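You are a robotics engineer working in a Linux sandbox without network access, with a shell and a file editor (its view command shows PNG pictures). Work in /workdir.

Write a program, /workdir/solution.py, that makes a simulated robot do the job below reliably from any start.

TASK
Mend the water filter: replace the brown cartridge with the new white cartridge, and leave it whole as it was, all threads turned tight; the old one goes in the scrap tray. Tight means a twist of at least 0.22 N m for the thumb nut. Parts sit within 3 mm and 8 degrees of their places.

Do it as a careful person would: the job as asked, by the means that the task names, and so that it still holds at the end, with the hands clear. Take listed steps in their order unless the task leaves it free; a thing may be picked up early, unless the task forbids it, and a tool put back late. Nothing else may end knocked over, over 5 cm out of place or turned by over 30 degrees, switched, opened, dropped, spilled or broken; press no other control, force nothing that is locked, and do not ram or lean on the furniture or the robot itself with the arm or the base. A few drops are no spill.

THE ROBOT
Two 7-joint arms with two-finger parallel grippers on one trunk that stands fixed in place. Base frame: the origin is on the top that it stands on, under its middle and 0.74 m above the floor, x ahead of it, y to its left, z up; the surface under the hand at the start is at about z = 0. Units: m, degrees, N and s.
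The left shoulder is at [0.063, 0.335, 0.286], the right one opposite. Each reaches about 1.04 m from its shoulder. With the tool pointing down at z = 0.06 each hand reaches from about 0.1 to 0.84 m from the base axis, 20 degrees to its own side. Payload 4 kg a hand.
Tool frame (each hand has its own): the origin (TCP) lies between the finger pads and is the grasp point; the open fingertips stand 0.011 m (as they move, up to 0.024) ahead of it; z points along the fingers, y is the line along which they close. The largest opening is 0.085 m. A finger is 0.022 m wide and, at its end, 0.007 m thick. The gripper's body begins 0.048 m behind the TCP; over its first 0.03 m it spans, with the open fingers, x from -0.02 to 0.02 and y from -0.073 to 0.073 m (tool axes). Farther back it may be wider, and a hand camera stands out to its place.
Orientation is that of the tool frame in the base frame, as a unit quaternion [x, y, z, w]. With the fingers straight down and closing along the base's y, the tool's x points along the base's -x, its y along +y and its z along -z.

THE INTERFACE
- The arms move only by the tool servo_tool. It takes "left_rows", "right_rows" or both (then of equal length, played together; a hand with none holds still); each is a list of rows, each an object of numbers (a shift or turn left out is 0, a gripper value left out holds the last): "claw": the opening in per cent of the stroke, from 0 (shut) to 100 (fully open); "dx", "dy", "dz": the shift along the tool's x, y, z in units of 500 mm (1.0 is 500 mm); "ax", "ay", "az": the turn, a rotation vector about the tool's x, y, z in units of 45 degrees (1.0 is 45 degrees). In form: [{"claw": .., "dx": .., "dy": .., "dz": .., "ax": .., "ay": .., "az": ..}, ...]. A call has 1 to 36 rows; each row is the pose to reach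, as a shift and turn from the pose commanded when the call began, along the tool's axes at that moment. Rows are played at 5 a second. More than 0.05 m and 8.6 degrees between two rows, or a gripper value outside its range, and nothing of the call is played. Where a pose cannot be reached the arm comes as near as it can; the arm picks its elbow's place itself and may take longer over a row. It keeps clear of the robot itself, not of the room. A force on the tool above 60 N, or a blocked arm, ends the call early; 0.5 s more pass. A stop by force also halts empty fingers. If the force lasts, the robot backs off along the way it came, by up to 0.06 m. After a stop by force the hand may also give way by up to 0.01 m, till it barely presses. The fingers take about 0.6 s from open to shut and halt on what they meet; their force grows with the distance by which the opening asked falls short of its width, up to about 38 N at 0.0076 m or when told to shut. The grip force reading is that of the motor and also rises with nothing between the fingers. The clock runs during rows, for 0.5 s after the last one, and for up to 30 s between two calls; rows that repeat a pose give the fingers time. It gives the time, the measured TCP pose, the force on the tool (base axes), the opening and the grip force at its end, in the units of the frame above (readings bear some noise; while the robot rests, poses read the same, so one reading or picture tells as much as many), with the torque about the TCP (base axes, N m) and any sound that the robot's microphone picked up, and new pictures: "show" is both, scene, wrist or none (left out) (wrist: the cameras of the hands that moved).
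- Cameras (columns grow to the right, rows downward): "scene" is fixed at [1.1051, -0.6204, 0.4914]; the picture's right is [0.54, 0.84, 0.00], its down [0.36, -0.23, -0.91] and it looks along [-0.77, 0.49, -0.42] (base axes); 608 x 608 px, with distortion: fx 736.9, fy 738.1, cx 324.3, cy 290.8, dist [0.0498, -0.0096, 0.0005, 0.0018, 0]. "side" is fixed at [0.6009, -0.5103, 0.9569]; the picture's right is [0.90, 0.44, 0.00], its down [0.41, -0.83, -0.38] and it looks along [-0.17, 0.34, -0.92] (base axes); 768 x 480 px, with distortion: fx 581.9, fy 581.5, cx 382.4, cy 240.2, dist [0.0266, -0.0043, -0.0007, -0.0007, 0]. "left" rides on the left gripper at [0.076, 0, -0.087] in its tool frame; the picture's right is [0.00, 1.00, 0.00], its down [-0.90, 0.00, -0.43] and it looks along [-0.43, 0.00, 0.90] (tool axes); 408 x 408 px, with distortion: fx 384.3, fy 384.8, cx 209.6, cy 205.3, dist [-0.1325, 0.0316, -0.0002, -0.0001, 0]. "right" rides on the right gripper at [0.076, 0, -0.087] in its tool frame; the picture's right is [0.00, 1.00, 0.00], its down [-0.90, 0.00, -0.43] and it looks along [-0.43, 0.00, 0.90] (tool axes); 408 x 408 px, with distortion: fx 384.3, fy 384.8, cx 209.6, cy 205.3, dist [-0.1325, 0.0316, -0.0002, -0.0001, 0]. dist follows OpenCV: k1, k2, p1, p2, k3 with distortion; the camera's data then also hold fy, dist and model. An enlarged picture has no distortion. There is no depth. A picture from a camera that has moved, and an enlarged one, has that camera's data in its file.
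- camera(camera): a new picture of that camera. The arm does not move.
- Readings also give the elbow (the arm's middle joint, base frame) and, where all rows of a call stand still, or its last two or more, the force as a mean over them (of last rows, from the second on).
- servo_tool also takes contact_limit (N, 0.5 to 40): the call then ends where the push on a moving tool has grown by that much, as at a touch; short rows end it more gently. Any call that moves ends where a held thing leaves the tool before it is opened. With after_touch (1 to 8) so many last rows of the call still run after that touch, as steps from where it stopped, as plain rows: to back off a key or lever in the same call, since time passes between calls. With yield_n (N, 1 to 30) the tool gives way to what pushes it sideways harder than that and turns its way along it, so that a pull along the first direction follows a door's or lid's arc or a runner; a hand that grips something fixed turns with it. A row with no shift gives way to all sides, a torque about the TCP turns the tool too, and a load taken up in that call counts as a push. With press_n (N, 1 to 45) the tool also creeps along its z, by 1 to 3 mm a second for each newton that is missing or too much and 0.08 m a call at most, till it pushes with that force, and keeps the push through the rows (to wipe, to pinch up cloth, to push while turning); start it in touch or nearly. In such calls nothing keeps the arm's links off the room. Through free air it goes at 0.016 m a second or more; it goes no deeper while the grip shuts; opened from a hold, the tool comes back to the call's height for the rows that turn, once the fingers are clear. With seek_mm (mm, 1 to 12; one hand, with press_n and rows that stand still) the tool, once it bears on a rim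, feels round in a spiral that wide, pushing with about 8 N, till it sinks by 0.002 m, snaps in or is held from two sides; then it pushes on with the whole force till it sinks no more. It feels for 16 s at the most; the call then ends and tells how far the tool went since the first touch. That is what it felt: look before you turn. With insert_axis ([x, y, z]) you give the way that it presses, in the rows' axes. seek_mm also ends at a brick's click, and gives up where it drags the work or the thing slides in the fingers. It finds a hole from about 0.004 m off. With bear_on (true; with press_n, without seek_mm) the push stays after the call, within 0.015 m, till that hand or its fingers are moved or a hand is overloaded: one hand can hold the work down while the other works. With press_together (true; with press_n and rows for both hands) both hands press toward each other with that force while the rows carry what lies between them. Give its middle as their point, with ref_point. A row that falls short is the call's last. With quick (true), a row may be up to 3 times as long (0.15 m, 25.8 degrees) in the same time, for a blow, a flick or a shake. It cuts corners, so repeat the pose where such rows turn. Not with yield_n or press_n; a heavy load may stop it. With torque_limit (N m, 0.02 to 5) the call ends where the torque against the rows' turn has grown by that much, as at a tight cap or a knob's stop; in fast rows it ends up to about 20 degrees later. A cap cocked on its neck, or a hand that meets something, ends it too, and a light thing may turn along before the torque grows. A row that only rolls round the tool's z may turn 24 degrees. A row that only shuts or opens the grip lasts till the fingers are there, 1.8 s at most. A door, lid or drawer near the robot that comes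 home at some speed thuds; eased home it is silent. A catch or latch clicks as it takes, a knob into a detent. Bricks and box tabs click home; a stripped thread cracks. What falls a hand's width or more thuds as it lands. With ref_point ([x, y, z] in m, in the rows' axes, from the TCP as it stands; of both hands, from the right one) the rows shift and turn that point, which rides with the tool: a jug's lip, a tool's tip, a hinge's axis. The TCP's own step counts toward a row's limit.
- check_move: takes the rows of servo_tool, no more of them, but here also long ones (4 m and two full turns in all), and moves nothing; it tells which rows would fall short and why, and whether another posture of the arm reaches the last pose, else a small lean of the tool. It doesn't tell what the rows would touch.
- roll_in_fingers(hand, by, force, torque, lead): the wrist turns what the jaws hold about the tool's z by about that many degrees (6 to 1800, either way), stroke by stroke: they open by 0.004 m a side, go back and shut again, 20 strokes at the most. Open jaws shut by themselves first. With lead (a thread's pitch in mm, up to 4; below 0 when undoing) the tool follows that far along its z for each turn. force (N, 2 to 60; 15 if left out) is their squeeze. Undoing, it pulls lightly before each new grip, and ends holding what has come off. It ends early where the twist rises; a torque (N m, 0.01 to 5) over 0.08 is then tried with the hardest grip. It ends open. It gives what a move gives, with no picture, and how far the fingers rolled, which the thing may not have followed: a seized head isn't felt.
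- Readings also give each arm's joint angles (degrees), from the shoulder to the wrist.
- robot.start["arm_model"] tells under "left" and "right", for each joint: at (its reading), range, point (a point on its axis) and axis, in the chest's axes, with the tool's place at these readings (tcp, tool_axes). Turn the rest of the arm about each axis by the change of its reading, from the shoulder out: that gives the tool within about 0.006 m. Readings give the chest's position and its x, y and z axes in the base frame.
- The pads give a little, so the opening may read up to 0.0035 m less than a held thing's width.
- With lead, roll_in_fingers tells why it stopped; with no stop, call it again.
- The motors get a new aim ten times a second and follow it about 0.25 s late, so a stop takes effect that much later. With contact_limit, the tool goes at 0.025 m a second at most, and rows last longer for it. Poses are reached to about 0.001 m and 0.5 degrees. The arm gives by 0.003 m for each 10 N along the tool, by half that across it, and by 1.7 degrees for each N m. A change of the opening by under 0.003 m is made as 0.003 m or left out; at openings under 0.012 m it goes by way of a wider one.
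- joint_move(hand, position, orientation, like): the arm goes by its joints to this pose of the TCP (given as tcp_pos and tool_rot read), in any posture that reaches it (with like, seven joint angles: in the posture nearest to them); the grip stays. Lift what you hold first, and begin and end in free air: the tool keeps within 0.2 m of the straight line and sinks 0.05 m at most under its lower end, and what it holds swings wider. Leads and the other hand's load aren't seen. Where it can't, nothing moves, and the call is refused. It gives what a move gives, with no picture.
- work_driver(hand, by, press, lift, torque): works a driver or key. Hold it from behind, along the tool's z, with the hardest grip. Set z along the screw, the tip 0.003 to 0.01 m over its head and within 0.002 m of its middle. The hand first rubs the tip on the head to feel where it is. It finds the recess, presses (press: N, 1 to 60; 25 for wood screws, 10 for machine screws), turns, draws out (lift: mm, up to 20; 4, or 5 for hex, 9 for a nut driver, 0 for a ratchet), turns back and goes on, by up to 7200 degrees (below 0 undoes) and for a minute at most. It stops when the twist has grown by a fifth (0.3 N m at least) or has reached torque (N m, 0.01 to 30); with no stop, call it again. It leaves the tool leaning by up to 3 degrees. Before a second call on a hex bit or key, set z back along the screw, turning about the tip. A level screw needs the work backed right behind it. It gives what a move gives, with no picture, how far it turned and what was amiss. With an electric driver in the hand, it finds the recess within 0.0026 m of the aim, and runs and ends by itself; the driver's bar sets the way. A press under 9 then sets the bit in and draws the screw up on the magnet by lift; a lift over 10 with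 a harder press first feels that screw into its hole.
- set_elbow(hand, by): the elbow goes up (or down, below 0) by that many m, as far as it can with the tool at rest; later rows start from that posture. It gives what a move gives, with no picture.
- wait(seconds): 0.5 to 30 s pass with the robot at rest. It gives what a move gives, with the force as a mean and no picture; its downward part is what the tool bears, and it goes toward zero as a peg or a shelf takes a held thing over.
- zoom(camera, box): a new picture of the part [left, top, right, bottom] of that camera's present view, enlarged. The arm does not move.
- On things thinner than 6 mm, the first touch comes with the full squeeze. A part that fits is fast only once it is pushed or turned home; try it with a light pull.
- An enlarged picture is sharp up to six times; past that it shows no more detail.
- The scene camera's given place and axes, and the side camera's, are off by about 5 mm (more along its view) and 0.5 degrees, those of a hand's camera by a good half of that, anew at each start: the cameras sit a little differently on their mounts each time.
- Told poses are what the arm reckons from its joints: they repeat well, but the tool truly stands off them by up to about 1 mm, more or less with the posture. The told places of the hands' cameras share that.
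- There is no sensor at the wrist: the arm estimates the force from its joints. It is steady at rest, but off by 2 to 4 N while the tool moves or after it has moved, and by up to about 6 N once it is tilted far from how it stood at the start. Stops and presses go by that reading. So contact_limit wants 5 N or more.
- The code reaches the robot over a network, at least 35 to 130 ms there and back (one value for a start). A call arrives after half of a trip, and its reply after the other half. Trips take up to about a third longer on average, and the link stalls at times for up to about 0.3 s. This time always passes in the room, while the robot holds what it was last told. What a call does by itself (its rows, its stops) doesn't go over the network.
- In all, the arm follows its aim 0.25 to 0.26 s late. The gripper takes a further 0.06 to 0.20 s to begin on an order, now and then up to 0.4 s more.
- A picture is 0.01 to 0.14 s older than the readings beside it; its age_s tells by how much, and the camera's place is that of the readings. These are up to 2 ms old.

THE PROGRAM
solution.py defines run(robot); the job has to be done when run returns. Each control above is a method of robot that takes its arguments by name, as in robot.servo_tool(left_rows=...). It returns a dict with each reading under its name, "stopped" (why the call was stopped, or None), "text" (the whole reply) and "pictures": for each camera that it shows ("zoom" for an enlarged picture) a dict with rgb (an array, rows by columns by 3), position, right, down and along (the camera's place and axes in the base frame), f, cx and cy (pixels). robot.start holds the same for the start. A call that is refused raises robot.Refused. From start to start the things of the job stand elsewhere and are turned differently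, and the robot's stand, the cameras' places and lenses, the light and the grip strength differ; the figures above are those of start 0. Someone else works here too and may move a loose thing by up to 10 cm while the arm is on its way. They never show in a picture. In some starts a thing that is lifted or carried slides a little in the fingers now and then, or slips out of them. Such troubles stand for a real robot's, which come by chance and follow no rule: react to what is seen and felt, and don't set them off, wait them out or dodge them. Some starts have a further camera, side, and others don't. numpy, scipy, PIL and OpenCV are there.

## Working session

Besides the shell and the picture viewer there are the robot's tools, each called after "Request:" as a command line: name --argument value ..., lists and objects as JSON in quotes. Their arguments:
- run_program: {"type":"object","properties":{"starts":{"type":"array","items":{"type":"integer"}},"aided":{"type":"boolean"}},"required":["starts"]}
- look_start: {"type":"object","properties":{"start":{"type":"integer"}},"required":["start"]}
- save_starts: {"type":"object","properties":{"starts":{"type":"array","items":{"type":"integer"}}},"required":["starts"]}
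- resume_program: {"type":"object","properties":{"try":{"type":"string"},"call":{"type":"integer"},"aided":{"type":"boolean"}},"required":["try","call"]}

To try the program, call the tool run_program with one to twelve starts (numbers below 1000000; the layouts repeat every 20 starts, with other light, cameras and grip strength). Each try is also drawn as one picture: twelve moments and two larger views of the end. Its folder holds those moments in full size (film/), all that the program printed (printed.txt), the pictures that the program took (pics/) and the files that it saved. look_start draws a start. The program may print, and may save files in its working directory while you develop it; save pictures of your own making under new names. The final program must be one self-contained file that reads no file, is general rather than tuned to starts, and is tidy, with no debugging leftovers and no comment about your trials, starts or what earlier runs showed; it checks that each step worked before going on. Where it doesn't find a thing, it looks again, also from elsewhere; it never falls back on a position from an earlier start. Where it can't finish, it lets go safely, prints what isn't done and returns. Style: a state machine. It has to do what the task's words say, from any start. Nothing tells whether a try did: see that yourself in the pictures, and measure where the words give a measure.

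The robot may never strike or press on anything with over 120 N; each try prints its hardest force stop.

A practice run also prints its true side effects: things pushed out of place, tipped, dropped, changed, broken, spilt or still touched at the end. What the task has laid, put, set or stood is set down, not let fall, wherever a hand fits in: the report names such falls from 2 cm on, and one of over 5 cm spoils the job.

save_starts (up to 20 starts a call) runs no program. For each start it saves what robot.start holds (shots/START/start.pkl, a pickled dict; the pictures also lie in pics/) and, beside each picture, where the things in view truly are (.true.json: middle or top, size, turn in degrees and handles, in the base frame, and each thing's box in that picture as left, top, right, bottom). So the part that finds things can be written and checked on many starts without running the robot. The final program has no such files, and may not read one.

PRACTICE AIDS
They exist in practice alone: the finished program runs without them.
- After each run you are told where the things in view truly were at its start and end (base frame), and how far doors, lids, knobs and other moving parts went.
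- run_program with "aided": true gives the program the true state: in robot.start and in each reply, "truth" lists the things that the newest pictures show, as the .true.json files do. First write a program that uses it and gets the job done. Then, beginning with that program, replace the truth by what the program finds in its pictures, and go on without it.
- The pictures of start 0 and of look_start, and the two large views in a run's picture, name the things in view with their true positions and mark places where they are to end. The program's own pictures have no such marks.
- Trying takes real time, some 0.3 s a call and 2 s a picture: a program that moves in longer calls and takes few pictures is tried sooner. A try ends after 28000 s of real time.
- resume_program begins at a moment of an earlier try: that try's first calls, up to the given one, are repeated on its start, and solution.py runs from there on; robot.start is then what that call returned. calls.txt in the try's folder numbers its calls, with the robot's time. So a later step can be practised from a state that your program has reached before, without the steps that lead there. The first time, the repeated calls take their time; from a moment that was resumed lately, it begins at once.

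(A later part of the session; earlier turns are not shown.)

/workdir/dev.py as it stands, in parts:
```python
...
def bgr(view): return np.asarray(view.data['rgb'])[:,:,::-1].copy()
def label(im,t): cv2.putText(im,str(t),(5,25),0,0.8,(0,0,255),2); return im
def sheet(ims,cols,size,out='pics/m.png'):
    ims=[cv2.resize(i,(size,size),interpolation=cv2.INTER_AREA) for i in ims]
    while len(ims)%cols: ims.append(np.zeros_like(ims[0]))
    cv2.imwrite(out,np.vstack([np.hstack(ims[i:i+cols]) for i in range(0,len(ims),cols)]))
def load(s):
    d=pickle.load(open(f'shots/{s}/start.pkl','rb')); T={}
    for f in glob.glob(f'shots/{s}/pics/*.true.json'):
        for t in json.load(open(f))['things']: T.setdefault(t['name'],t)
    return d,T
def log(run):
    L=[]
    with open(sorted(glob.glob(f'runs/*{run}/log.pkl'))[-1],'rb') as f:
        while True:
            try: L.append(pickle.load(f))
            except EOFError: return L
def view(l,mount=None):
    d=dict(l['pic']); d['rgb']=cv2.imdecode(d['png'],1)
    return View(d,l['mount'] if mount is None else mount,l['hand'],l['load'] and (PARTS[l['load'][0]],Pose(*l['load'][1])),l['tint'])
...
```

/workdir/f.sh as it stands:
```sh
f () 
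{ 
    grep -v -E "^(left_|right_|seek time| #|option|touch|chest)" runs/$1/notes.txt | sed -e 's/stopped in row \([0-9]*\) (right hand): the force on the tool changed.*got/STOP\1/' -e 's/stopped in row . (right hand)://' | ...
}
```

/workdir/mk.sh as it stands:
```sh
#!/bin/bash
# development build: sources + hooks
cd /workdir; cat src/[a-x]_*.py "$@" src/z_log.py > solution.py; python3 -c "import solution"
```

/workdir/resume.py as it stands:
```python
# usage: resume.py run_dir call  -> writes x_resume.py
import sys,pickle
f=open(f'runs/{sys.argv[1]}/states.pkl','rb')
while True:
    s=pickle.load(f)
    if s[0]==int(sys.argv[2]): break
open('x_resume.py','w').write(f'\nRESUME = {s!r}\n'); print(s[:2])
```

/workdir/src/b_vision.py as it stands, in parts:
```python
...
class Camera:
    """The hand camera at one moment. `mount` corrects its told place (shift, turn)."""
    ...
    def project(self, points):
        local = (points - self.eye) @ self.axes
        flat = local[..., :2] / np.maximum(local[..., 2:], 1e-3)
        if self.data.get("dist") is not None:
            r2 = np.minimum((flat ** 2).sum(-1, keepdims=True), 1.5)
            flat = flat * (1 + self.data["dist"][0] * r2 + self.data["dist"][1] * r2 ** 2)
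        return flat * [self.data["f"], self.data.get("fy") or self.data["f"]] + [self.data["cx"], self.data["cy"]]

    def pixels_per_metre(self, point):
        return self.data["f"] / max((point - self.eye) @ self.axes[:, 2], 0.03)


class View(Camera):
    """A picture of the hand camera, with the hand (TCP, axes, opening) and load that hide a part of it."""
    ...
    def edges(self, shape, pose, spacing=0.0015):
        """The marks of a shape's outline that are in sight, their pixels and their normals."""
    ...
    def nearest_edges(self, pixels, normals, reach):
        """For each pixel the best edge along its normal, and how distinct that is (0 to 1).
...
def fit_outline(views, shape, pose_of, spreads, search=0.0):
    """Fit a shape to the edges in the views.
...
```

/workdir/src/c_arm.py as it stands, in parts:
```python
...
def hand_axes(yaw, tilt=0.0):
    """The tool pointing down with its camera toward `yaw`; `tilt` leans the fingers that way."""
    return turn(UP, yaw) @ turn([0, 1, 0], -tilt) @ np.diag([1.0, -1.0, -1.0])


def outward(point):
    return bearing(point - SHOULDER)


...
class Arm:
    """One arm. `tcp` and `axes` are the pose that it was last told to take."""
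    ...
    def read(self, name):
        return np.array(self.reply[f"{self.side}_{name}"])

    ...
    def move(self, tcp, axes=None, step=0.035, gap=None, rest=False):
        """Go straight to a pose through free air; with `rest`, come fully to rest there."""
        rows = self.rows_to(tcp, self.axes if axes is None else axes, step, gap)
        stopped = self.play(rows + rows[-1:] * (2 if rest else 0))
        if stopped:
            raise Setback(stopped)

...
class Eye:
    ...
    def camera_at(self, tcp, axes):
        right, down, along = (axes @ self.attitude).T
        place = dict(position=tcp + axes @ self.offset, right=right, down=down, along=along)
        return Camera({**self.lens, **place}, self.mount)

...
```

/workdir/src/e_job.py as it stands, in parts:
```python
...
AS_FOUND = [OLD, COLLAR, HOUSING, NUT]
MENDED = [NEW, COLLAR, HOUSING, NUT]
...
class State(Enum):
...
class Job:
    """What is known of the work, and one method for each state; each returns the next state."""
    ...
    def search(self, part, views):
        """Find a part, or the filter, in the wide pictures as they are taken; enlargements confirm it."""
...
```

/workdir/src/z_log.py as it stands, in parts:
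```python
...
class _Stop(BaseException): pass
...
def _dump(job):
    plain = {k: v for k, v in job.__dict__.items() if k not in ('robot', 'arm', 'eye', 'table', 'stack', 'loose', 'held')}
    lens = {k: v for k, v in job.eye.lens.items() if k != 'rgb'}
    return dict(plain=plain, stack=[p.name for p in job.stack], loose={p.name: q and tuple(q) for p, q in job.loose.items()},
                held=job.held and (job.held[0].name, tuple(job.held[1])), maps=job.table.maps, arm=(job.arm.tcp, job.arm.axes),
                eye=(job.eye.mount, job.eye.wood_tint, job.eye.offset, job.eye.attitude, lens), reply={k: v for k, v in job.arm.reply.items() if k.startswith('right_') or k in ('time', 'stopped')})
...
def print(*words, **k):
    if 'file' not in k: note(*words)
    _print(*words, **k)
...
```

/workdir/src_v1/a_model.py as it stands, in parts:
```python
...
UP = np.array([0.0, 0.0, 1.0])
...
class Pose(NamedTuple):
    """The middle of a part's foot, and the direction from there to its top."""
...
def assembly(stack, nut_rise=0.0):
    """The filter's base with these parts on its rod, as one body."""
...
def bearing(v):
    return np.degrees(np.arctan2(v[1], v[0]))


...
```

View /workdir/pics/m.png

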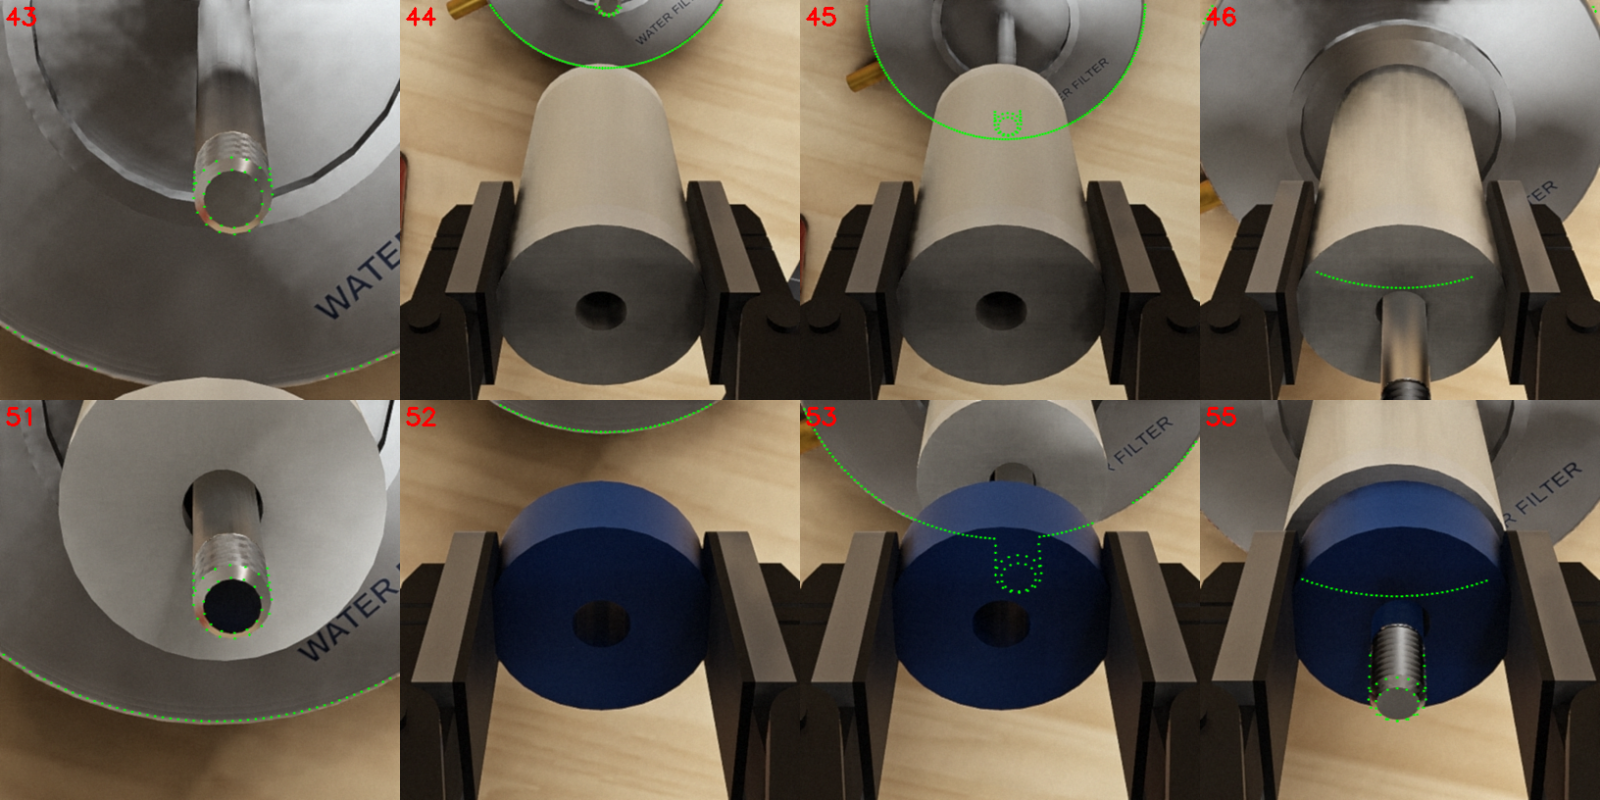

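```bash
cd /workdir && cat > t12.py <<'E'
from dev import *
import zlib,base64,re
def states(run):
    S=[]
    with open(f'runs/{run}/states.pkl','rb') as f:
        while True:
            try: s=pickle.load(f)
            except EOFError: return S
            S.append((s[0],s[1],pickle.loads(zlib.decompress(base64.b64decode(s[2])))))
for run in ('014_start120','014_start131'):
    L=log(run); S=states(run)
    print(run,'offset',S[0][2]['eye'][2]*1000, 'att',Rotation.from_matrix(S[0][2]['eye'][3]).as_euler('xyz',degrees=True), S[0][2]['reply']['right_tcp_pos'],S[0][2]['reply']['right_tool_rot'])
    n=0
    for c,name,d in S:
        r=d['reply']; ls=[l for l in L if abs(l['time']-r['time'])<1e-6]
        if not ls: continue
        l=ls[-1]; tcp=np.array(r['right_tcp_pos']); ax=Rotation.from_quat(r['right_tool_rot']).as_matrix()
        cam=Camera(l['pic'],np.zeros(6))
        print(name.ljust(10),'yaw %4.0f'%bearing(ax[:,0]),'cam in tool',ax.T@(cam.eye-tcp)*1000,Rotation.from_matrix(ax.T@cam.axes).as_euler('xyz',degrees=True),'cmd-meas',(d['arm'][0]-tcp)*1000, l['pic'].get('dist') is None)
        n+=1
        if n>9: break
E
python3 t12.py; cat start0/pics/000_right.json
```

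```text
014_start120 offset [ 76.17   1.27 -86.95] att [-25.53   0.08  90.14] [0.4513, -0.4721, 0.386] [0.0, 1.0, 0.001, -0.001]
CALIBRATE  yaw    4 cam in tool [ 76.34  -0.71 -86.9 ] [-25.44  -0.09  90.16] cmd-meas [-0.04  0.27 -1.04] True
UNSCREW    yaw   14 cam in tool [ 76.82  -1.26 -86.3 ] [-25.5   -0.04  90.15] cmd-meas [ 1.51  0.68 -0.34] True
PARK       yaw   76 cam in tool [ 77.6    0.09 -86.93] [-25.4   -0.03  90.16] cmd-meas [ 0.33  0.26 -0.09] True
PARK       yaw   17 cam in tool [ 76.36  -1.03 -86.88] [-25.42  -0.05  90.09] cmd-meas [ 0.08  0.08 -0.5 ] True
PARK       yaw   17 cam in tool [ 76.61  -0.69 -86.7 ] [-25.47  -0.1   90.12] cmd-meas [ 0.27  0.48 -0.61] True
DISCARD    yaw   16 cam in tool [ 76.78  -1.08 -87.05] [-25.41  -0.12  90.06] cmd-meas [ 0.67  0.17 -0.2 ] True
PARK       yaw   80 cam in tool [ 76.88  -0.06 -87.71] [-25.4   -0.    90.11] cmd-meas [-0.17  0.03  0.13] True
FIT        yaw   33 cam in tool [ 76.77  -0.89 -86.9 ] [-25.41  -0.02  90.1 ] cmd-meas [-0.29 -0.47  0.18] True
FETCH      yaw   16 cam in tool [ 76.77  -0.95 -86.75] [-25.43  -0.15  90.1 ] cmd-meas [ 0.4  0.8 -0.6] True
FIT        yaw   40 cam in tool [ 76.94  -1.14 -87.04] [-25.43  -0.02  90.04] cmd-meas [-0.15  0.03 -0.22] True
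014_start131 offset [ 77.1   -0.59 -86.8 ] att [-25.44   0.17  90.09] [0.5007, -0.4301, 0.3213] [-0.001, 1.0, -0.002, 0.0]
CALIBRATE  yaw   21 cam in tool [ 75.83   0.1  -87.51] [-25.45  -0.05  90.15] cmd-meas [-0.43  0.56  0.67] True
UNSCREW    yaw   13 cam in tool [ 75.95   0.66 -87.49] [-25.55  -0.03  90.13] cmd-meas [-0.41 -0.44 -0.11] True
PARK       yaw   76 cam in tool [ 75.46  -0.53 -86.85] [-25.31  -0.03  90.01] cmd-meas [-0.04 -0.44 -0.09] True
PARK       yaw   16 cam in tool [ 75.04   0.44 -86.79] [-25.47  -0.19  90.03] cmd-meas [-0.02 -0.16  0.4 ] True
PARK       yaw   17 cam in tool [ 75.3    0.34 -86.85] [-25.5   -0.16  90.09] cmd-meas [ 0.01 -0.55 -0.1 ] True
DISCARD    yaw   17 cam in tool [ 75.22   0.58 -86.82] [-25.46  -0.22  90.12] cmd-meas [ 0.13 -0.41  0.2 ] True
PARK       yaw   16 cam in tool [ 75.12   0.15 -87.29] [-25.37  -0.13  90.07] cmd-meas [-0.23  0.59 -0.39] True
FIT        yaw    2 cam in tool [ 75.54   0.69 -86.85] [-25.51  -0.1   90.1 ] cmd-meas [-0.16  0.36  0.59] True
FETCH      yaw   17 cam in tool [ 75.35   0.23 -86.89] [-25.42  -0.09  90.05] cmd-meas [0.19 0.77 0.1 ] True
FIT        yaw   35 cam in tool [ 75.2   -0.03 -86.94] [-25.34  -0.12  90.02] cmd-meas [ 0.03 -0.05  0.12] True
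{"position": [0.2711, -0.2986, 0.4429], "right": [-0.0009, 1.0, -0.0007], "down": [0.9027, 0.0011, 0.4303], "along": [0.4303, -0.0003, -0.9027], "f": 384.3, "cx": 209.6, "cy": 205.3, "fy": 384.8, "dist": [-0.1325, 0.0316, -0.0002, -0.0001, 0], "model": "radial", "age_s": 0.02}
```

```bash
cd /workdir && python3 resume.py 014_start120 34 && cat > x1.py <<'E'

def _exp(self):
    import pickle
    rng=np.random.default_rng(0); out=[]
    for i in range(22):
        yaw = 0 if i < 16 else (60,-60,100,-100,30,-30)[i-16]
        axes=hand_axes(outward(self.site)+yaw)
        tcp=self.site+np.array([rng.uniform(-0.03,0.01),rng.uniform(-0.015,0.015),rng.uniform(0.165,0.21)])
        self.arm.move(tcp,axes,rest=True)
        r0={k:v for k,v in self.arm.reply.items() if k.startswith('right_')}
        cam=self.eye.camera_at(tcp,axes); c=cam.project(self.site+0.125*UP); h=0.036*cam.pixels_per_metre(self.site+0.125*UP)
        c=np.clip(c,h,408-h); box=[int(v) for v in (*(c-h),*(c+h))]
        r=self.robot.zoom(camera='right',box=box)
        self.robot.wait(seconds=1.5)
        r2=self.robot.zoom(camera='right',box=box)
        out.append(dict(cmd=(tcp,axes),r0=r0,r=r,r2=r2,gap=self.arm.gap))
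    pickle.dump(dict(out=out,mount=self.eye.mount,site=self.site),open('exp.pkl','wb'))
    return State.END
Job.find=_exp
E
./mk.sh x_resume.py x1.py
```

```text
(34, 'FIND')
```

Request:
resume_program --try "014_start120" --call 34

```text
start 120: the program crashed; ended at 67 s after 0 calls; force stops 0; side effects: none; picture: runs/015_start120/film.png
truly, at the start (base frame, m): filter base middle [0.447, -0.211, 0.065], turned -30.0 degrees; white cartridge middle [0.685, -0.202, 0.019], turned -5.0 degrees; sealing collar middle [0.447, -0.219, 0.105], turned -30.0 degrees; filter housing middle [0.447, -0.219, 0.07], turned -30.0 degrees; thumb nut middle [0.447, -0.219, 0.127], turned -30.0 degrees; brown cartridge middle [0.447, -0.219, 0.06], turned -30.0 degrees; scrap top [0.217, -0.089, 0.004], turned 4.0 degrees; filter leaflet middle [0.461, 0.108, 0.133], turned 2.0 degrees
truly, at the end (base frame, m): filter base middle [0.447, -0.211, 0.065], turned -30.0 degrees; white cartridge middle [0.685, -0.202, 0.019], turned -5.0 degrees; sealing collar middle [0.447, -0.219, 0.105], turned -30.0 degrees; filter housing middle [0.447, -0.219, 0.07], turned -30.0 degrees; thumb nut middle [0.447, -0.219, 0.127], turned -30.0 degrees; brown cartridge middle [0.447, -0.219, 0.06], turned -30.0 degrees; scrap top [0.217, -0.089, 0.004], turned 4.0 degrees; scrap tray middle [0.217, -0.089, 0.015], turned 4.0 degrees; filter leaflet middle [0.461, 0.108, 0.133], turned 2.0 degrees; small blue board middle [0.733, -0.084, 0.005], turned -8.0 degrees; teal shorts middle [0.474, 0.322, 0.031], its own corners (two of the hem, then the upper outer ends) [[0.441, 0.269, 0.001], [0.541, 0.23, 0.001], [0.543, 0.406, 0.001], [0.412, 0.349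, 0.002]], the middle of its top edge [0.389, 0.407, 0.001], 20% lying open
Traceback (most recent call last):
  File "solution.py", line 1567, in run
    _run(spy)
    ~~~~^^^^^
  File "solution.py", line 1471, in run
    state = getattr(job, state.name.lower())()
  File "solution.py", line 1552, in hooked
    pickle.dump((NOTE.get('moves', 0), state.name, base64.b64encode(zlib.compress(pickle.dumps(_dump(self))))), f)
                                                                                  ~~~~~~~~~~~~^^^^^^^^^^^^^
AttributeError: Can't get local object 'run.<locals>.<lambda>'
```

```bash
cd /workdir && sed -i "s/if k not in ('robot', 'arm',/if k not in ('make_room', 'robot', 'arm',/" src/z_log.py && ./mk.sh x_resume.py x1.py
```

```text
(no output)
```

Request:
resume_program --try "014_start120" --call 34

```text
start 120: the program ran to its end; ended at 154 s after 88 calls; force stops 0; side effects: none; picture: runs/016_start120/film.png
truly, at the start (base frame, m): filter base middle [0.447, -0.211, 0.065], turned -30.0 degrees; white cartridge middle [0.685, -0.202, 0.019], turned -5.0 degrees; sealing collar middle [0.447, -0.219, 0.105], turned -30.0 degrees; filter housing middle [0.447, -0.219, 0.07], turned -30.0 degrees; thumb nut middle [0.447, -0.219, 0.127], turned -30.0 degrees; brown cartridge middle [0.447, -0.219, 0.06], turned -30.0 degrees; scrap top [0.217, -0.089, 0.004], turned 4.0 degrees; filter leaflet middle [0.461, 0.108, 0.133], turned 2.0 degrees
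truly, at the end (base frame, m): filter base middle [0.447, -0.211, 0.065], turned -30.0 degrees; white cartridge middle [0.685, -0.202, 0.019], turned -5.0 degrees; sealing collar middle [0.447, -0.219, 0.105], turned -30.0 degrees; filter housing middle [0.447, -0.219, 0.07], turned -30.0 degrees; thumb nut middle [0.447, -0.219, 0.127], turned -30.0 degrees; brown cartridge middle [0.447, -0.219, 0.06], turned -30.0 degrees; scrap top [0.217, -0.089, 0.004], turned 4.0 degrees; scrap tray middle [0.217, -0.089, 0.015], turned 4.0 degrees; filter leaflet middle [0.461, 0.108, 0.133], turned 2.0 degrees; small blue board middle [0.733, -0.084, 0.005], turned -8.0 degrees; teal shorts middle [0.474, 0.322, 0.031], its own corners (two of the hem, then the upper outer ends) [[0.441, 0.269, 0.001], [0.541, 0.23, 0.001], [0.543, 0.406, 0.001], [0.412, 0.349, 0.002]], the middle of its top edge [0.389, 0.407, 0.001], 20% lying open; drip hose middle [0.78, 0.025, 0.003]
```

```bash
cd /workdir && cat > t13.py <<'E'
from dev import *
D=pickle.load(open('runs/016_start120/exp.pkl','rb')); mount,site=D['mount'],D['site']
print([k for k in D['out'][0]['r']])
shape=assembly(AS_FOUND).shape
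shape=tuple(d for d in shape if d.low>0.1)
off=np.array([0.0763,0,-0.087])
for o in D['out']:
    row=[]
    for key in ('r','r2'):
        r=o[key]; p=r['pictures']['zoom']; cam=Camera(p,np.zeros(6))
        rr=r if 'right_tcp_pos' in r else o['r0']
        tcp=np.array(rr['right_tcp_pos']); ax=Rotation.from_quat(rr['right_tool_rot']).as_matrix()
        v=View(p,mount,(tcp,ax,o['gap']))
        f=fit_outline([v],shape,lambda s:Pose(site+s,UP),[0.003,0.003,0.0001],0.003)
        d=cam.eye-tcp-ax@off
        row+=['d',d*1000,'fit',f.values[:2]*1000,'cmd-read',(o['cmd'][0]-tcp)*1000]
    print('%4.0f'%bearing(ax[:,0]),*row[:6],'|',*row[6:])
E
python3 t13.py
```

```text
['stopped', 'text', '2.20 times; it has an f, cx and cy of its own', 'pictures']
  16 d [ 0.02  0.96 -0.26] fit [0.02 0.02] cmd-read [ 0.52 -0.26  0.04] | d [ 0.02  1.06 -0.16] fit [-0.   0.1] cmd-read [ 0.52 -0.26  0.04]
  17 d [ 0.2   0.87 -0.33] fit [ 0.19 -0.21] cmd-read [ 0.5   0.15 -0.33] | d [ 0.2   0.87 -0.43] fit [ 0.14 -0.19] cmd-read [ 0.5   0.15 -0.33]
  17 d [ 0.1   1.07 -0.33] fit [ 0.17 -0.02] cmd-read [ 0.01 -0.07 -0.04] | d [ 0.    1.07 -0.23] fit [ 0.14 -0.07] cmd-read [ 0.01 -0.07 -0.04]
  17 d [0.   1.27 0.07] fit [-0.11  0.04] cmd-read [ 0.15 -0.28  0.42] | d [0.   1.27 0.17] fit [-0.09  0.03] cmd-read [ 0.15 -0.28  0.42]
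  17 d [ 0.    1.07 -0.23] fit [-0.13  0.07] cmd-read [ 0.74 -0.14 -0.27] | d [ 0.    1.17 -0.23] fit [-0.16  0.09] cmd-read [ 0.74 -0.14 -0.27]
  17 d [-0.1   0.97 -0.23] fit [-0.01 -0.04] cmd-read [ 0.07  0.34 -0.13] | d [ 0.    0.97 -0.33] fit [ 0.07 -0.05] cmd-read [ 0.07  0.34 -0.13]
  17 d [ 0.    1.07 -0.03] fit [-0.2   0.06] cmd-read [-0.27 -0.47  0.07] | d [0.1  1.07 0.07] fit [-0.16  0.04] cmd-read [-0.27 -0.47  0.07]
  17 d [0.   1.27 0.07] fit [0.05 0.21] cmd-read [0.21 0.17 0.22] | d [-0.1   1.27 -0.03] fit [-0.04  0.26] cmd-read [0.21 0.17 0.22]
  17 d [ 0.3   1.07 -0.03] fit [0.06 0.08] cmd-read [ 0.56 -0.04  0.27] | d [0.2  1.17 0.07] fit [0.   0.14] cmd-read [ 0.56 -0.04  0.27]
  17 d [ 0.1   1.17 -0.23] fit [0.02 0.11] cmd-read [-0.02 -0.18 -0.13] | d [ 0.    1.17 -0.33] fit [0.06 0.12] cmd-read [-0.02 -0.18 -0.13]
  17 d [-0.1   1.27 -0.43] fit [-0.14  0.39] cmd-read [-0.12 -0.68 -0.22] | d [-0.1   1.27 -0.43] fit [-0.13  0.35] cmd-read [-0.12 -0.68 -0.22]
  17 d [ 0.1   0.97 -0.13] fit [-0.03  0.09] cmd-read [ 0.1  -0.19  0.06] | d [ 0.1   0.87 -0.13] fit [-0.03  0.03] cmd-read [ 0.1  -0.19  0.06]
  17 d [ 0.1   0.97 -0.03] fit [-0.01 -0.02] cmd-read [ 0.18 -0.27  0.03] | d [ 0.1   0.87 -0.13] fit [-0.02 -0.04] cmd-read [ 0.18 -0.27  0.03]
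  17 d [ 0.    1.17 -0.23] fit [-0.04  0.14] cmd-read [ 0.46 -0.41  0.08] | d [ 0.1   1.17 -0.13] fit [-0.01  0.07] cmd-read [ 0.46 -0.41  0.08]
  17 d [ 0.    0.87 -0.13] fit [-0.02  0.  ] cmd-read [ 0.02 -0.41 -0.18] | d [-0.1   0.87 -0.03] fit [-0.09  0.02] cmd-read [ 0.02 -0.41 -0.18]
  17 d [ 0.    1.07 -0.23] fit [-0.21  0.14] cmd-read [ 0.25 -0.34 -0.16] | d [ 0.    1.07 -0.23] fit [-0.19  0.12] cmd-read [ 0.25 -0.34 -0.16]
  77 d [-0.02  1.02 -0.24] fit [0.24 0.19] cmd-read [0.2  0.03 0.32] | d [ 0.08  1.02 -0.14] fit [0.25 0.14] cmd-read [0.2  0.03 0.32]
 -44 d [-0.36  1.   -0.01] fit [-0.26  0.08] cmd-read [ 0.12 -0.06 -0.26] | d [-0.26  1.   -0.11] fit [-0.16  0.1 ] cmd-read [ 0.12 -0.06 -0.26]
 116 d [-0.09  1.1  -0.06] fit [ 0.19 -0.02] cmd-read [ 0.09 -0.34  0.27] | d [ 0.01  1.1  -0.06] fit [0.22 0.  ] cmd-read [ 0.09 -0.34  0.27]
 -96 d [0.11 1.25 0.12] fit [0.67 0.26] cmd-read [ 2.2  -0.53 -1.06] | d [0.01 1.25 0.32] fit [0.66 0.22] cmd-read [ 2.2  -0.53 -1.06]
 -96 d [0.33 0.81 0.22] fit [ 0.81 -0.12] cmd-read [-12.27  -2.6    0.88] | d [0.43 0.71 0.22] fit [ 0.83 -0.11] cmd-read [-12.27  -2.6    0.88]
 -95 d [-0.12  1.07  0.08] fit [0.63 0.08] cmd-read [-4.34  0.51 26.54] | d [-0.12  1.07  0.08] fit [0.6  0.08] cmd-read [-4.34  0.51 26.54]
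```

```bash
cd /workdir && cat > t14.py <<'E'
from dev import *
D=pickle.load(open('runs/016_start120/exp.pkl','rb')); mount,site=D['mount'],D['site']
shape=tuple(d for d in assembly(AS_FOUND).shape if d.low>0.1)
off=np.array([0.0763,0,-0.087]); att=Rotation.from_euler('xyz',[-25.45,-0.06,90.1],degrees=True).as_matrix()
res={k:[] for k in ('told','readpos','readall')}; rot=[]
for o in D['out'][:16]:
    p=o['r']['pictures']['zoom']; cam=Camera(p,np.zeros(6)); rr=o['r0']
    tcp=np.array(rr['right_tcp_pos']); ax=Rotation.from_quat(rr['right_tool_rot']).as_matrix()
    rot.append(np.r_[Rotation.from_matrix(ax.T@cam.axes@att.T).as_rotvec(degrees=True),Rotation.from_matrix(o['cmd'][1].T@cam.axes@att.T).as_rotvec(degrees=True)])
    for k in res:
        q=dict(p)
        if k=='readpos': q['position']=tcp+cam.axes@att.T@off
        if k=='readall': q['position']=tcp+ax@off; q['right'],q['down'],q['along']=(ax@att).T
        f=fit_outline([View(q,mount,(tcp,ax,o['gap']))],shape,lambda s:Pose(site+s,UP),[0.003,0.003,0.0001],0.003)
        res[k].append(f.values[:2]*1000)
for k in res: print(k,np.mean(res[k],0),np.std(res[k],0))
print(np.mean(rot,0),np.std(rot,0))
for s in range(20):
    d,_=load(s); c=Camera(d['pictures']['right'],np.zeros(6)); ax=Rotation.from_quat(d['right_tool_rot']).as_matrix()
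    print(s,ax.T@(c.eye-d['right_tcp_pos'])*1000,Rotation.from_matrix(ax.T@c.axes).as_euler('xyz',degrees=True),end=' | ' if s%2==0 else '\n')
E
python3 t14.py
```

```text
told [-0.02  0.07] [0.11 0.12]
readpos [-0.03 -1.01] [0.09 0.09]
readall [ 0.04 -1.02] [0.09 0.1 ]
[ 0.02 -0.05 -0.01 -0.11  0.26 -0.33] [0.03 0.01 0.01 0.1  0.06 0.12]
0 [ 77.1    1.15 -87.  ] [-25.49  -0.04  90.06] | 1 [ 75.5  -0.4 -86.8] [-25.49   0.01  90.02]
2 [ 76.93  -0.85 -87.15] [-25.49  -0.05  90.  ] | 3 [ 75.97   0.8  -86.95] [-25.44   0.01  90.05]
4 [ 75.73  -0.38 -86.95] [-25.48   0.02  89.93] | 5 [ 76.83   1.52 -87.15] [-25.5   -0.14  89.93]
6 [ 75.82  -1.35 -87.05] [-25.39   0.07  89.91] | 7 [ 75.33   0.   -87.25] [-25.47   0.05  89.99]
8 [ 76.63  -1.31 -87.15] [-25.41   0.01  90.07] | 9 [ 77.1    1.01 -86.9 ] [-25.52  -0.06  90.02]
10 [ 77.     1.02 -86.9 ] [-25.54  -0.03  90.01] | 11 [ 76.2  -1.1 -86.7] [-25.42  -0.16  89.99]
12 [ 75.63  -1.3  -87.05] [-25.51   0.04  90.  ] | 13 [ 77.3    0.67 -86.9 ] [-25.47   0.12  90.  ]
14 [ 76.6   -1.15 -86.8 ] [-25.42   0.06  89.9 ] | 15 [ 76.3    1.31 -87.  ] [-25.47  -0.08  89.98]
16 [ 75.43   0.73 -86.95] [-25.42   0.06  89.99] | 17 [ 77.5    0.77 -86.7 ] [-25.54  -0.06  90.01]
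18 [ 76.83   0.85 -87.15] [-25.4    0.01  90.03] | 19 [ 77.03  -0.72 -86.95] [-25.46   0.15  90.04]
```

```bash
cd /workdir && . ./f.sh; f 014_start135 | grep -E "^(mount|seat|tip|filter|search|pull|on rod)" | cut -c1-90 | head -36; cat >> dev.py <<'E'

def drawfit(v,shape,pose,im=None):
    im=bgr(v) if im is None else im
    scale=v.pixels_per_metre(pose.foot+pose.axis*shape[0].high)
    marks,px,nm=v.edges(shape,pose,max(0.0012,2.5/scale))
    if len(px)==0: return im
    t,w=v.nearest_edges(px,nm,max(0.0005*scale,1.5))
    ok=w*(abs(((px-t)*nm).sum(1))/max(0.0005*scale,0.9)<1)
    for p,o in zip(px,ok): cv2.circle(im,(int(p[0]*8),int(p[1]*8)),8,(0,int(255*o),int(255*(1-o))),-1,cv2.LINE_AA,3)
    return im
def notes(run): return open(sorted(glob.glob(f'runs/*{run}/notes.txt'))[-1]).read().splitlines()
E
python3 - <<'E'
from dev import *
import re
ims=[]
for run,pick in (('014_start135',(1,2,3,4,5,6,7,8)),('014_start124',(1,5,8,10))):
    L=log(run); N=[n for n in notes(run) if n.startswith('filter')]
    for k in pick:
        n=N[k]; i=int(n.split('#')[-1])-1; st=int(n.split()[1]); p=np.array([float(x) for x in re.search(r'\[(.*?)\]',n).group(1).split()])/1000
        v=view(L[i]); stack=(AS_FOUND if k<5 else MENDED)[:st]
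        ims.append(label(drawfit(v,assembly(stack,0.008*(k==10)).shape,Pose(p,UP)),f'{i} {n.split()[-3]}'))
sheet(ims,4,400)
E
```

```text
search filter [ 0.504 -0.146  0.067] 0.68 1.00 0.55 #5
search filter [ 0.506 -0.145  0.068] 0.77 1.00 0.67 #8
filter 4 [ 504.7 -146.7    0.7] 0.58 1.00 #9
mount [ 502.9 -147.1    0.1] [-1.   1.1  3.4] [-0.01  0.15  0.1 ] 0.77 #13
search white cartridge [ 0.706 -0.156  0.043] 0.86 1.00 0.97 #15
filter 4 [ 502.6 -147.2   -0.5] 0.67 1.00 #16
pull 6.2 6.7 #16
pull 0.9 7.1 #16
filter 3 [ 503.1 -147.    -0. ] 0.69 1.00 #20
filter 2 [ 503.4 -146.7   -0.2] 0.71 0.97 #24
filter 1 [ 502.9 -146.9    0.3] 0.70 1.00 #28
filter 0 [ 501.8 -147.3   -1.9] 0.58 1.00 #34
tip [ 1.5  0.2 -0. ] 0.91 #35
seat white cartridge [  0.1   0.9 108. ] [-2.4 -2.2  0.8] STOP6 #37
seat white cartridge [-0.4 -1.3  0.8] [-2.7 -2.   0.6] STOP7 #38
on rod white cartridge [0.1 1.2 0.8] 0.94 0.98 #39
filter 1 [ 503.2 -146.2   -0. ] 0.59 0.98 #42
tip [ 0.2 -1.   0. ] 0.95 #43
seat sealing collar [ 0.5  0.  31.6] [-2.5 -2.  -0.4] STOP7 #45
seat sealing collar [ 0.1 -1.5  0.4] [-2.3 -0.9  2. ] STOP4 #46
on rod sealing collar [ 0.4  0.3 -0.5] 0.98 1.00 #47
filter 2 [ 504.  -146.8   -0.7] 0.41 1.00 #50
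tip [ 0.5 -0.1  0. ] 0.95 #52
seat housing [-0.3  0.  16.9] [-3.6 -2.2 -0.4] STOP6 #54
seat housing [-1.3 -1.1  0.4] [-2.4 -1.7  0.5] STOP7 #55
on rod housing [-0.1  0.8 -0. ] 0.95 1.00 #56
filter 3 [ 503.6 -146.4   -0.3] 0.48 1.00 #59
search filter [ 0.502 -0.147  0.065] 0.55 1.00 0.51 #65
search filter [ 0.506 -0.145  0.066] 0.72 1.00 0.72 #68
filter 3 [ 503.3 -146.7   -0.3] 0.44 1.00 #69
search filter [ 0.502 -0.147  0.065] 0.59 1.00 0.51 #75
search filter [ 0.506 -0.145  0.066] 0.72 1.00 0.67 #78
filter 3 [ 503.4 -146.6   -0.4] 0.46 1.00 #79
search filter [ 0.502 -0.147  0.065] 0.61 1.00 0.52 #85
search filter [ 0.506 -0.145  0.066] 0.71 1.00 0.69 #88
filter 3 [ 503.4 -146.6   -0.5] 0.46 1.00 #89
```

View /workdir/pics/m.png

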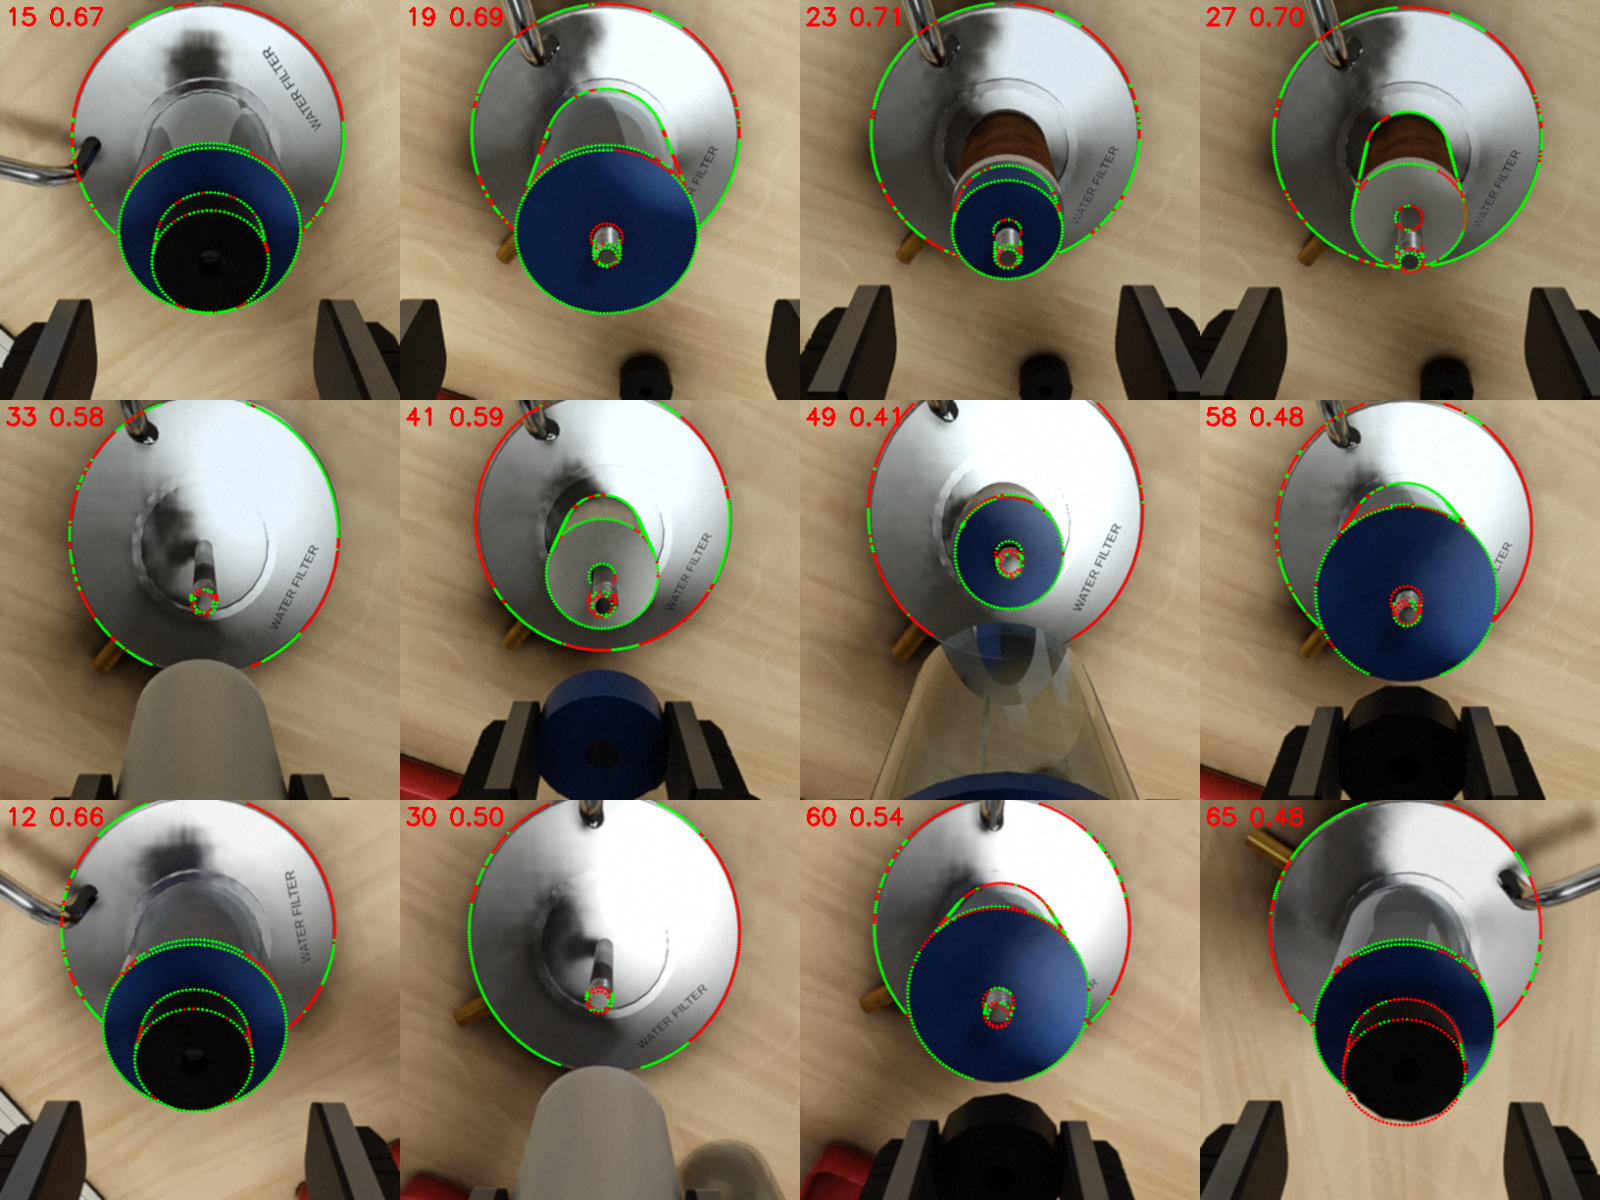

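```bash
cd /workdir && python3 resume.py 014_start120 204 && cat > x1.py <<'E'

_feel=Arm.feel
def feel(self,tcp,step=0.002,limit=6):
    a=self.read('tcp_pos')
    r=_feel(self,tcp,step,limit)
    print('feel',a,tcp,r,'\n'.join(l for l in self.reply['text'].splitlines() if not l.startswith(('left','chest'))))
    raise _Stop()
Arm.feel=feel
E
./mk.sh x_resume.py x1.py
```

```text
(204, 'DISCARD')
```

Request:
resume_program --try "014_start120" --call 204

```text
start 120: the program ran to its end; ended at 342 s after 8 calls; force stops 0; side effects: wf worn is still touched; picture: runs/017_start120/film.png
truly, at the start (base frame, m): filter base middle [0.447, -0.211, 0.065], turned -30.0 degrees; white cartridge middle [0.685, -0.202, 0.019], turned -5.0 degrees; sealing collar middle [0.447, -0.219, 0.105], turned -30.0 degrees; filter housing middle [0.447, -0.219, 0.07], turned -30.0 degrees; thumb nut middle [0.447, -0.219, 0.127], turned -30.0 degrees; brown cartridge middle [0.447, -0.219, 0.06], turned -30.0 degrees; scrap top [0.217, -0.089, 0.004], turned 4.0 degrees; filter leaflet middle [0.461, 0.108, 0.133], turned 2.0 degrees
truly, at the end (base frame, m): filter base middle [0.447, -0.211, 0.065], turned -30.0 degrees; white cartridge middle [0.685, -0.202, 0.019], turned -5.0 degrees; sealing collar middle [0.366, -0.076, 0.007], turned -5.0 degrees; filter housing middle [0.588, -0.286, 0.048], turned -42.0 degrees; thumb nut middle [0.569, -0.107, 0.01], turned 38.0 degrees; brown cartridge middle [0.206, -0.089, 0.11], turned 13.0 degrees; scrap top [0.217, -0.089, 0.004], turned 4.0 degrees; scrap tray middle [0.217, -0.089, 0.015], turned 4.0 degrees; filter leaflet middle [0.461, 0.108, 0.133], turned 2.0 degrees; teal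 shorts middle [0.474, 0.322, 0.031], its own corners (two of the hem, then the upper outer ends) [[0.441, 0.269, 0.001], [0.541, 0.23, 0.001], [0.543, 0.406, 0.001], [0.412, 0.349, 0.002]], the middle of its top edge [0.389, 0.407, 0.001], 20% lying open
feel [ 0.2032 -0.0915  0.1434] [ 0.20327277 -0.09102787  0.06101757] False time: 342.2
right_tcp_pos: [0.2054, -0.0907, 0.142]
right_tool_rot: [0.871, 0.491, 0.015, -0.009]
right_contact_force: [-1.6, 0.9, -0.5]
right_torque: [-0.03, -0.31, 0.01]
right_grip_width: 0.0388
right_grasp_force: 36.9
right_joint angles: [175.5, -38.4, 91.3, 133.3, 49.9, 55.7, -57.4]
right_elbow: [0.3161, -0.338, 0.62]
right hand out of reach, approached as far as the arm can: row 2 (row 2: joint 1 at its end (1 is at the shoulder); short by 0.004 m and 1.0 degrees)
right joints allow a turn about the tool's z of: [130.0, -230.0]
DEV STOP
```

```bash
cd /workdir && cat >> dev.py <<'E'
def states(run):
    import zlib,base64
    S=[]
    with open(sorted(glob.glob(f'runs/*{run}/states.pkl'))[-1],'rb') as f:
        while True:
            try: s=pickle.load(f)
            except EOFError: return S
            S.append((s[0],s[1],pickle.loads(zlib.decompress(base64.b64decode(s[2])))))
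E
python3 - <<'E'
from dev import *
d,_=load(0); print([(j['range']) for j in d['arm_model']['right']['joints']] if isinstance(d['arm_model']['right'],dict) and 'joints' in d['arm_model']['right'] else d['arm_model']['right'])
for run in ('014_start120','014_start124','014_start135'):
    print(run)
    for c,n,d in states(run)[:17]:
        r=d['reply']; print(' ',n.ljust(10),np.array(r['right_tcp_pos']),np.round(r['right_joint angles']).astype(int),np.array(r['right_elbow']))
E
```

```text
{'at': [109.45, -32.56, 63.82, 101.82, 28.92, 93.44, 132.24], 'range': [[-175.0, 175.0], [-126.0, 126.0], [-175.0, 175.0], [2.0, 145.0], [-175.0, 175.0], [-117.0, 117.0], [-175.0, 175.0]], 'point': [[0.06, -0.33, -0.1283], [0.0651, -0.3282, 0.0], [0.1088, -0.4328, 0.1774], [0.1422, -0.536, 0.3578], [0.2777, -0.3782, 0.3733], [0.3486, -0.2997, 0.3796], [0.3484, -0.2996, 0.2122]], 'axis': [[0.0, 0.0, 1.0], [-0.9429, -0.3331, 0.0], [-0.1792, 0.5074, -0.8429], [-0.668, 0.5662, 0.4829], [-0.6703, -0.7397, -0.0598], [-0.741, 0.6715, 0.0001], [0.0003, 0.0001, 1.0]], 'slides': [False, False, False, False, False, False, False], 'tcp': [0.3483, -0.2996, 0.0701], 'tool_axes': [[-1.0, -0.001, 0.0003], [-0.001, 1.0, -0.0001], [-0.0003, -0.0001, -1.0]]}
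014_start120
  MAKE_ROOM  [ 0.45 -0.47  0.39] [  20   19   59   77  -16   93 -143] [ 0.2  -0.29  0.68]
  SURVEY     [ 0.52 -0.22  0.39] [ 50 -11  31 121  26  20 -24] [ 0.02 -0.39  0.7 ]
  CALIBRATE  [ 0.64 -0.29  0.33] [154 -52  97  56  57 101 -29] [ 0.36 -0.46  0.55]
  FIND       [ 0.44 -0.22  0.19] [145 -48  94 107  50  76 -49] [ 0.32 -0.5   0.57]
  UNSCREW    [ 0.51 -0.22  0.39] [107 -34  57 122  74  51 -67] [ 0.14 -0.55  0.64]
  PARK       [ 0.45 -0.22  0.17] [146 -62  83 109  61  87   0] [ 0.37 -0.52  0.49]
  TAKE_OFF   [ 0.57 -0.11  0.1 ] [169 -66 106  82  64  79 -41] [ 0.44 -0.39  0.46]
  PARK       [ 0.45 -0.22  0.23] [144 -47  89 102  48  83 -47] [ 0.31 -0.5   0.58]
  TAKE_OFF   [ 0.59 -0.29  0.16] [148 -60 102  84  59  83 -41] [ 0.37 -0.51  0.5 ]
  PARK       [ 0.45 -0.22  0.17] [146 -52  94 108  54  76 -52] [ 0.34 -0.5   0.55]
  TAKE_OFF   [ 0.37 -0.08  0.1 ] [172 -58 102 114  62  68 -57] [ 0.41 -0.37  0.52]
  DISCARD    [ 0.45 -0.22  0.21] [144 -48  90 104  49  80 -49] [ 0.32 -0.5   0.57]
  RECOVER    [ 0.21 -0.09  0.14] [175 -38  91 133  50  56 -57] [ 0.32 -0.34  0.62]
  DISCARD    [ 0.21 -0.09  0.23] [164 -35  73 123  37  70 -48] [ 0.29 -0.39  0.63]
  FETCH      [ 0.22 -0.09  0.14] [102  18  57 130 -22  43  26] [ 0.04 -0.2   0.68]
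  PARK       [ 0.68 -0.17  0.06] [ 44  72  48  49 -15  75  66] [ 0.35 -0.06  0.41]
  FETCH      [ 0.42 -0.06  0.11] [ 99  53  42 141 -47 -35 -29] [0.01 0.   0.54]
014_start124
  MAKE_ROOM  [ 0.37 -0.27  0.33] [120 -32  73 102  30  88 130] [ 0.18 -0.51  0.65]
  SURVEY     [ 0.52 -0.22  0.39] [-23  -9 -31 120 -24  20  23] [-0.01 -0.31  0.7 ]
  CALIBRATE  [ 0.55 -0.13  0.36] [  4  36 -43  54  24  98 -14] [ 0.3  -0.32  0.63]
  FIND       [ 0.44 -0.13  0.19] [ -1  30 -43  98  23  61 -21] [ 0.27 -0.34  0.65]
  UNSCREW    [ 0.52 -0.22  0.39] [-24  -9 -31 119 -25  20  25] [-0.   -0.31  0.7 ]
  PARK       [ 0.45 -0.13  0.17] [-16  52 -80  99  53  77  12] [ 0.37 -0.43  0.55]
  TAKE_OFF   [ 0.56 -0.24  0.1 ] [-20  54 -58  89  49  65 -38] [ 0.37 -0.46  0.54]
  PARK       [ 0.45 -0.13  0.23] [-15  40 -72  93  39  76 -36] [ 0.31 -0.41  0.61]
  TAKE_OFF   [ 0.35 -0.26  0.16] [-41  31 -74 124  38  53 -42] [ 0.21 -0.48  0.65]
  PARK       [ 0.45 -0.13  0.17] [-12  43 -66  99  43  67 -39] [ 0.33 -0.4   0.6 ]
  TAKE_OFF   [ 0.48 -0.3   0.1 ] [-32  46 -57 107  47  55 -43] [ 0.31 -0.49  0.58]
  DISCARD    [ 0.45 -0.13  0.21] [-13  40 -68  95  38  73 -35] [ 0.31 -0.4   0.61]
  FETCH      [ 0.2  -0.15  0.14] [ -73  -15 -110  136  -22   42  -29] [ 0.01 -0.23  0.69]
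  FIT        [ 0.73 -0.15  0.1 ] [-157  -69 -136   32  -40   87   14] [ 0.42 -0.16  0.43]
  FETCH      [ 0.45 -0.13  0.2 ] [-120  -32 -126   96  -28   66   29] [ 0.16 -0.13  0.64]
  FIT        [ 0.48 -0.3   0.05] [-148  -45 -132  110  -46   47   46] [ 0.3  -0.15  0.58]
  FETCH      [ 0.45 -0.13  0.2 ] [-120  -32 -125   96  -28   66   30] [ 0.16 -0.12  0.64]
014_start135
  MAKE_ROOM  [ 0.38 -0.26  0.35] [122 -30  74  98  29  91 131] [ 0.18 -0.5   0.65]
  SURVEY     [ 0.52 -0.22  0.39] [ 50 -11  30 121  25  20 -24] [ 0.02 -0.39  0.7 ]
  CALIBRATE  [ 0.22 -0.27  0.37] [ 57 -61 -13 140  29  62 -52] [-0.14 -0.64  0.49]
  FIND       [ 0.51 -0.15  0.19] [ 50  34  44  91 -25  66  22] [ 0.22 -0.15  0.63]
  UNSCREW    [ 0.52 -0.22  0.39] [ 55 -12  35 121  28  20 -27] [ 0.02 -0.4   0.7 ]
  PARK       [ 0.5  -0.15  0.17] [-11  44 -59  90  40  69  27] [ 0.34 -0.4   0.59]
  TAKE_OFF   [ 0.37 -0.23  0.1 ] [-14  29 -42 125  32  37 -33] [ 0.25 -0.38  0.66]
  PARK       [ 0.5  -0.15  0.23] [ -5  34 -46  85  26  72 -23] [ 0.29 -0.36  0.64]
  TAKE_OFF   [ 0.62 -0.26  0.16] [-12  47 -38  74  30  69 -21] [ 0.36 -0.4   0.58]
  PARK       [ 0.5  -0.15  0.17] [ -5  39 -45  91  30  63 -25] [ 0.32 -0.36  0.62]
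  TAKE_OFF   [ 0.51 -0.31  0.09] [-21  40 -36 102  30  48 -27] [ 0.31 -0.43  0.61]
  DISCARD    [ 0.5  -0.15  0.22] [ -5  35 -46  87  26  69 -22] [ 0.3  -0.36  0.63]
  FETCH      [ 0.25 -0.09  0.14] [  7  23 -56 125  27  44 -30] [ 0.22 -0.32  0.67]
  FIT        [ 0.7  -0.16  0.11] [  4  64 -36  45  32  78 -14] [ 0.43 -0.31  0.48]
  FETCH      [ 0.5  -0.15  0.2 ] [ -3  36 -42  87  25  67 -21] [ 0.3  -0.35  0.63]
  FIT        [ 0.51 -0.31  0.05] [-16  44 -30 103  31  42 -27] [ 0.34 -0.42  0.59]
  FETCH      [ 0.5  -0.15  0.2 ] [ -3  35 -41  88  24  66 -21] [ 0.3  -0.35  0.63]
```

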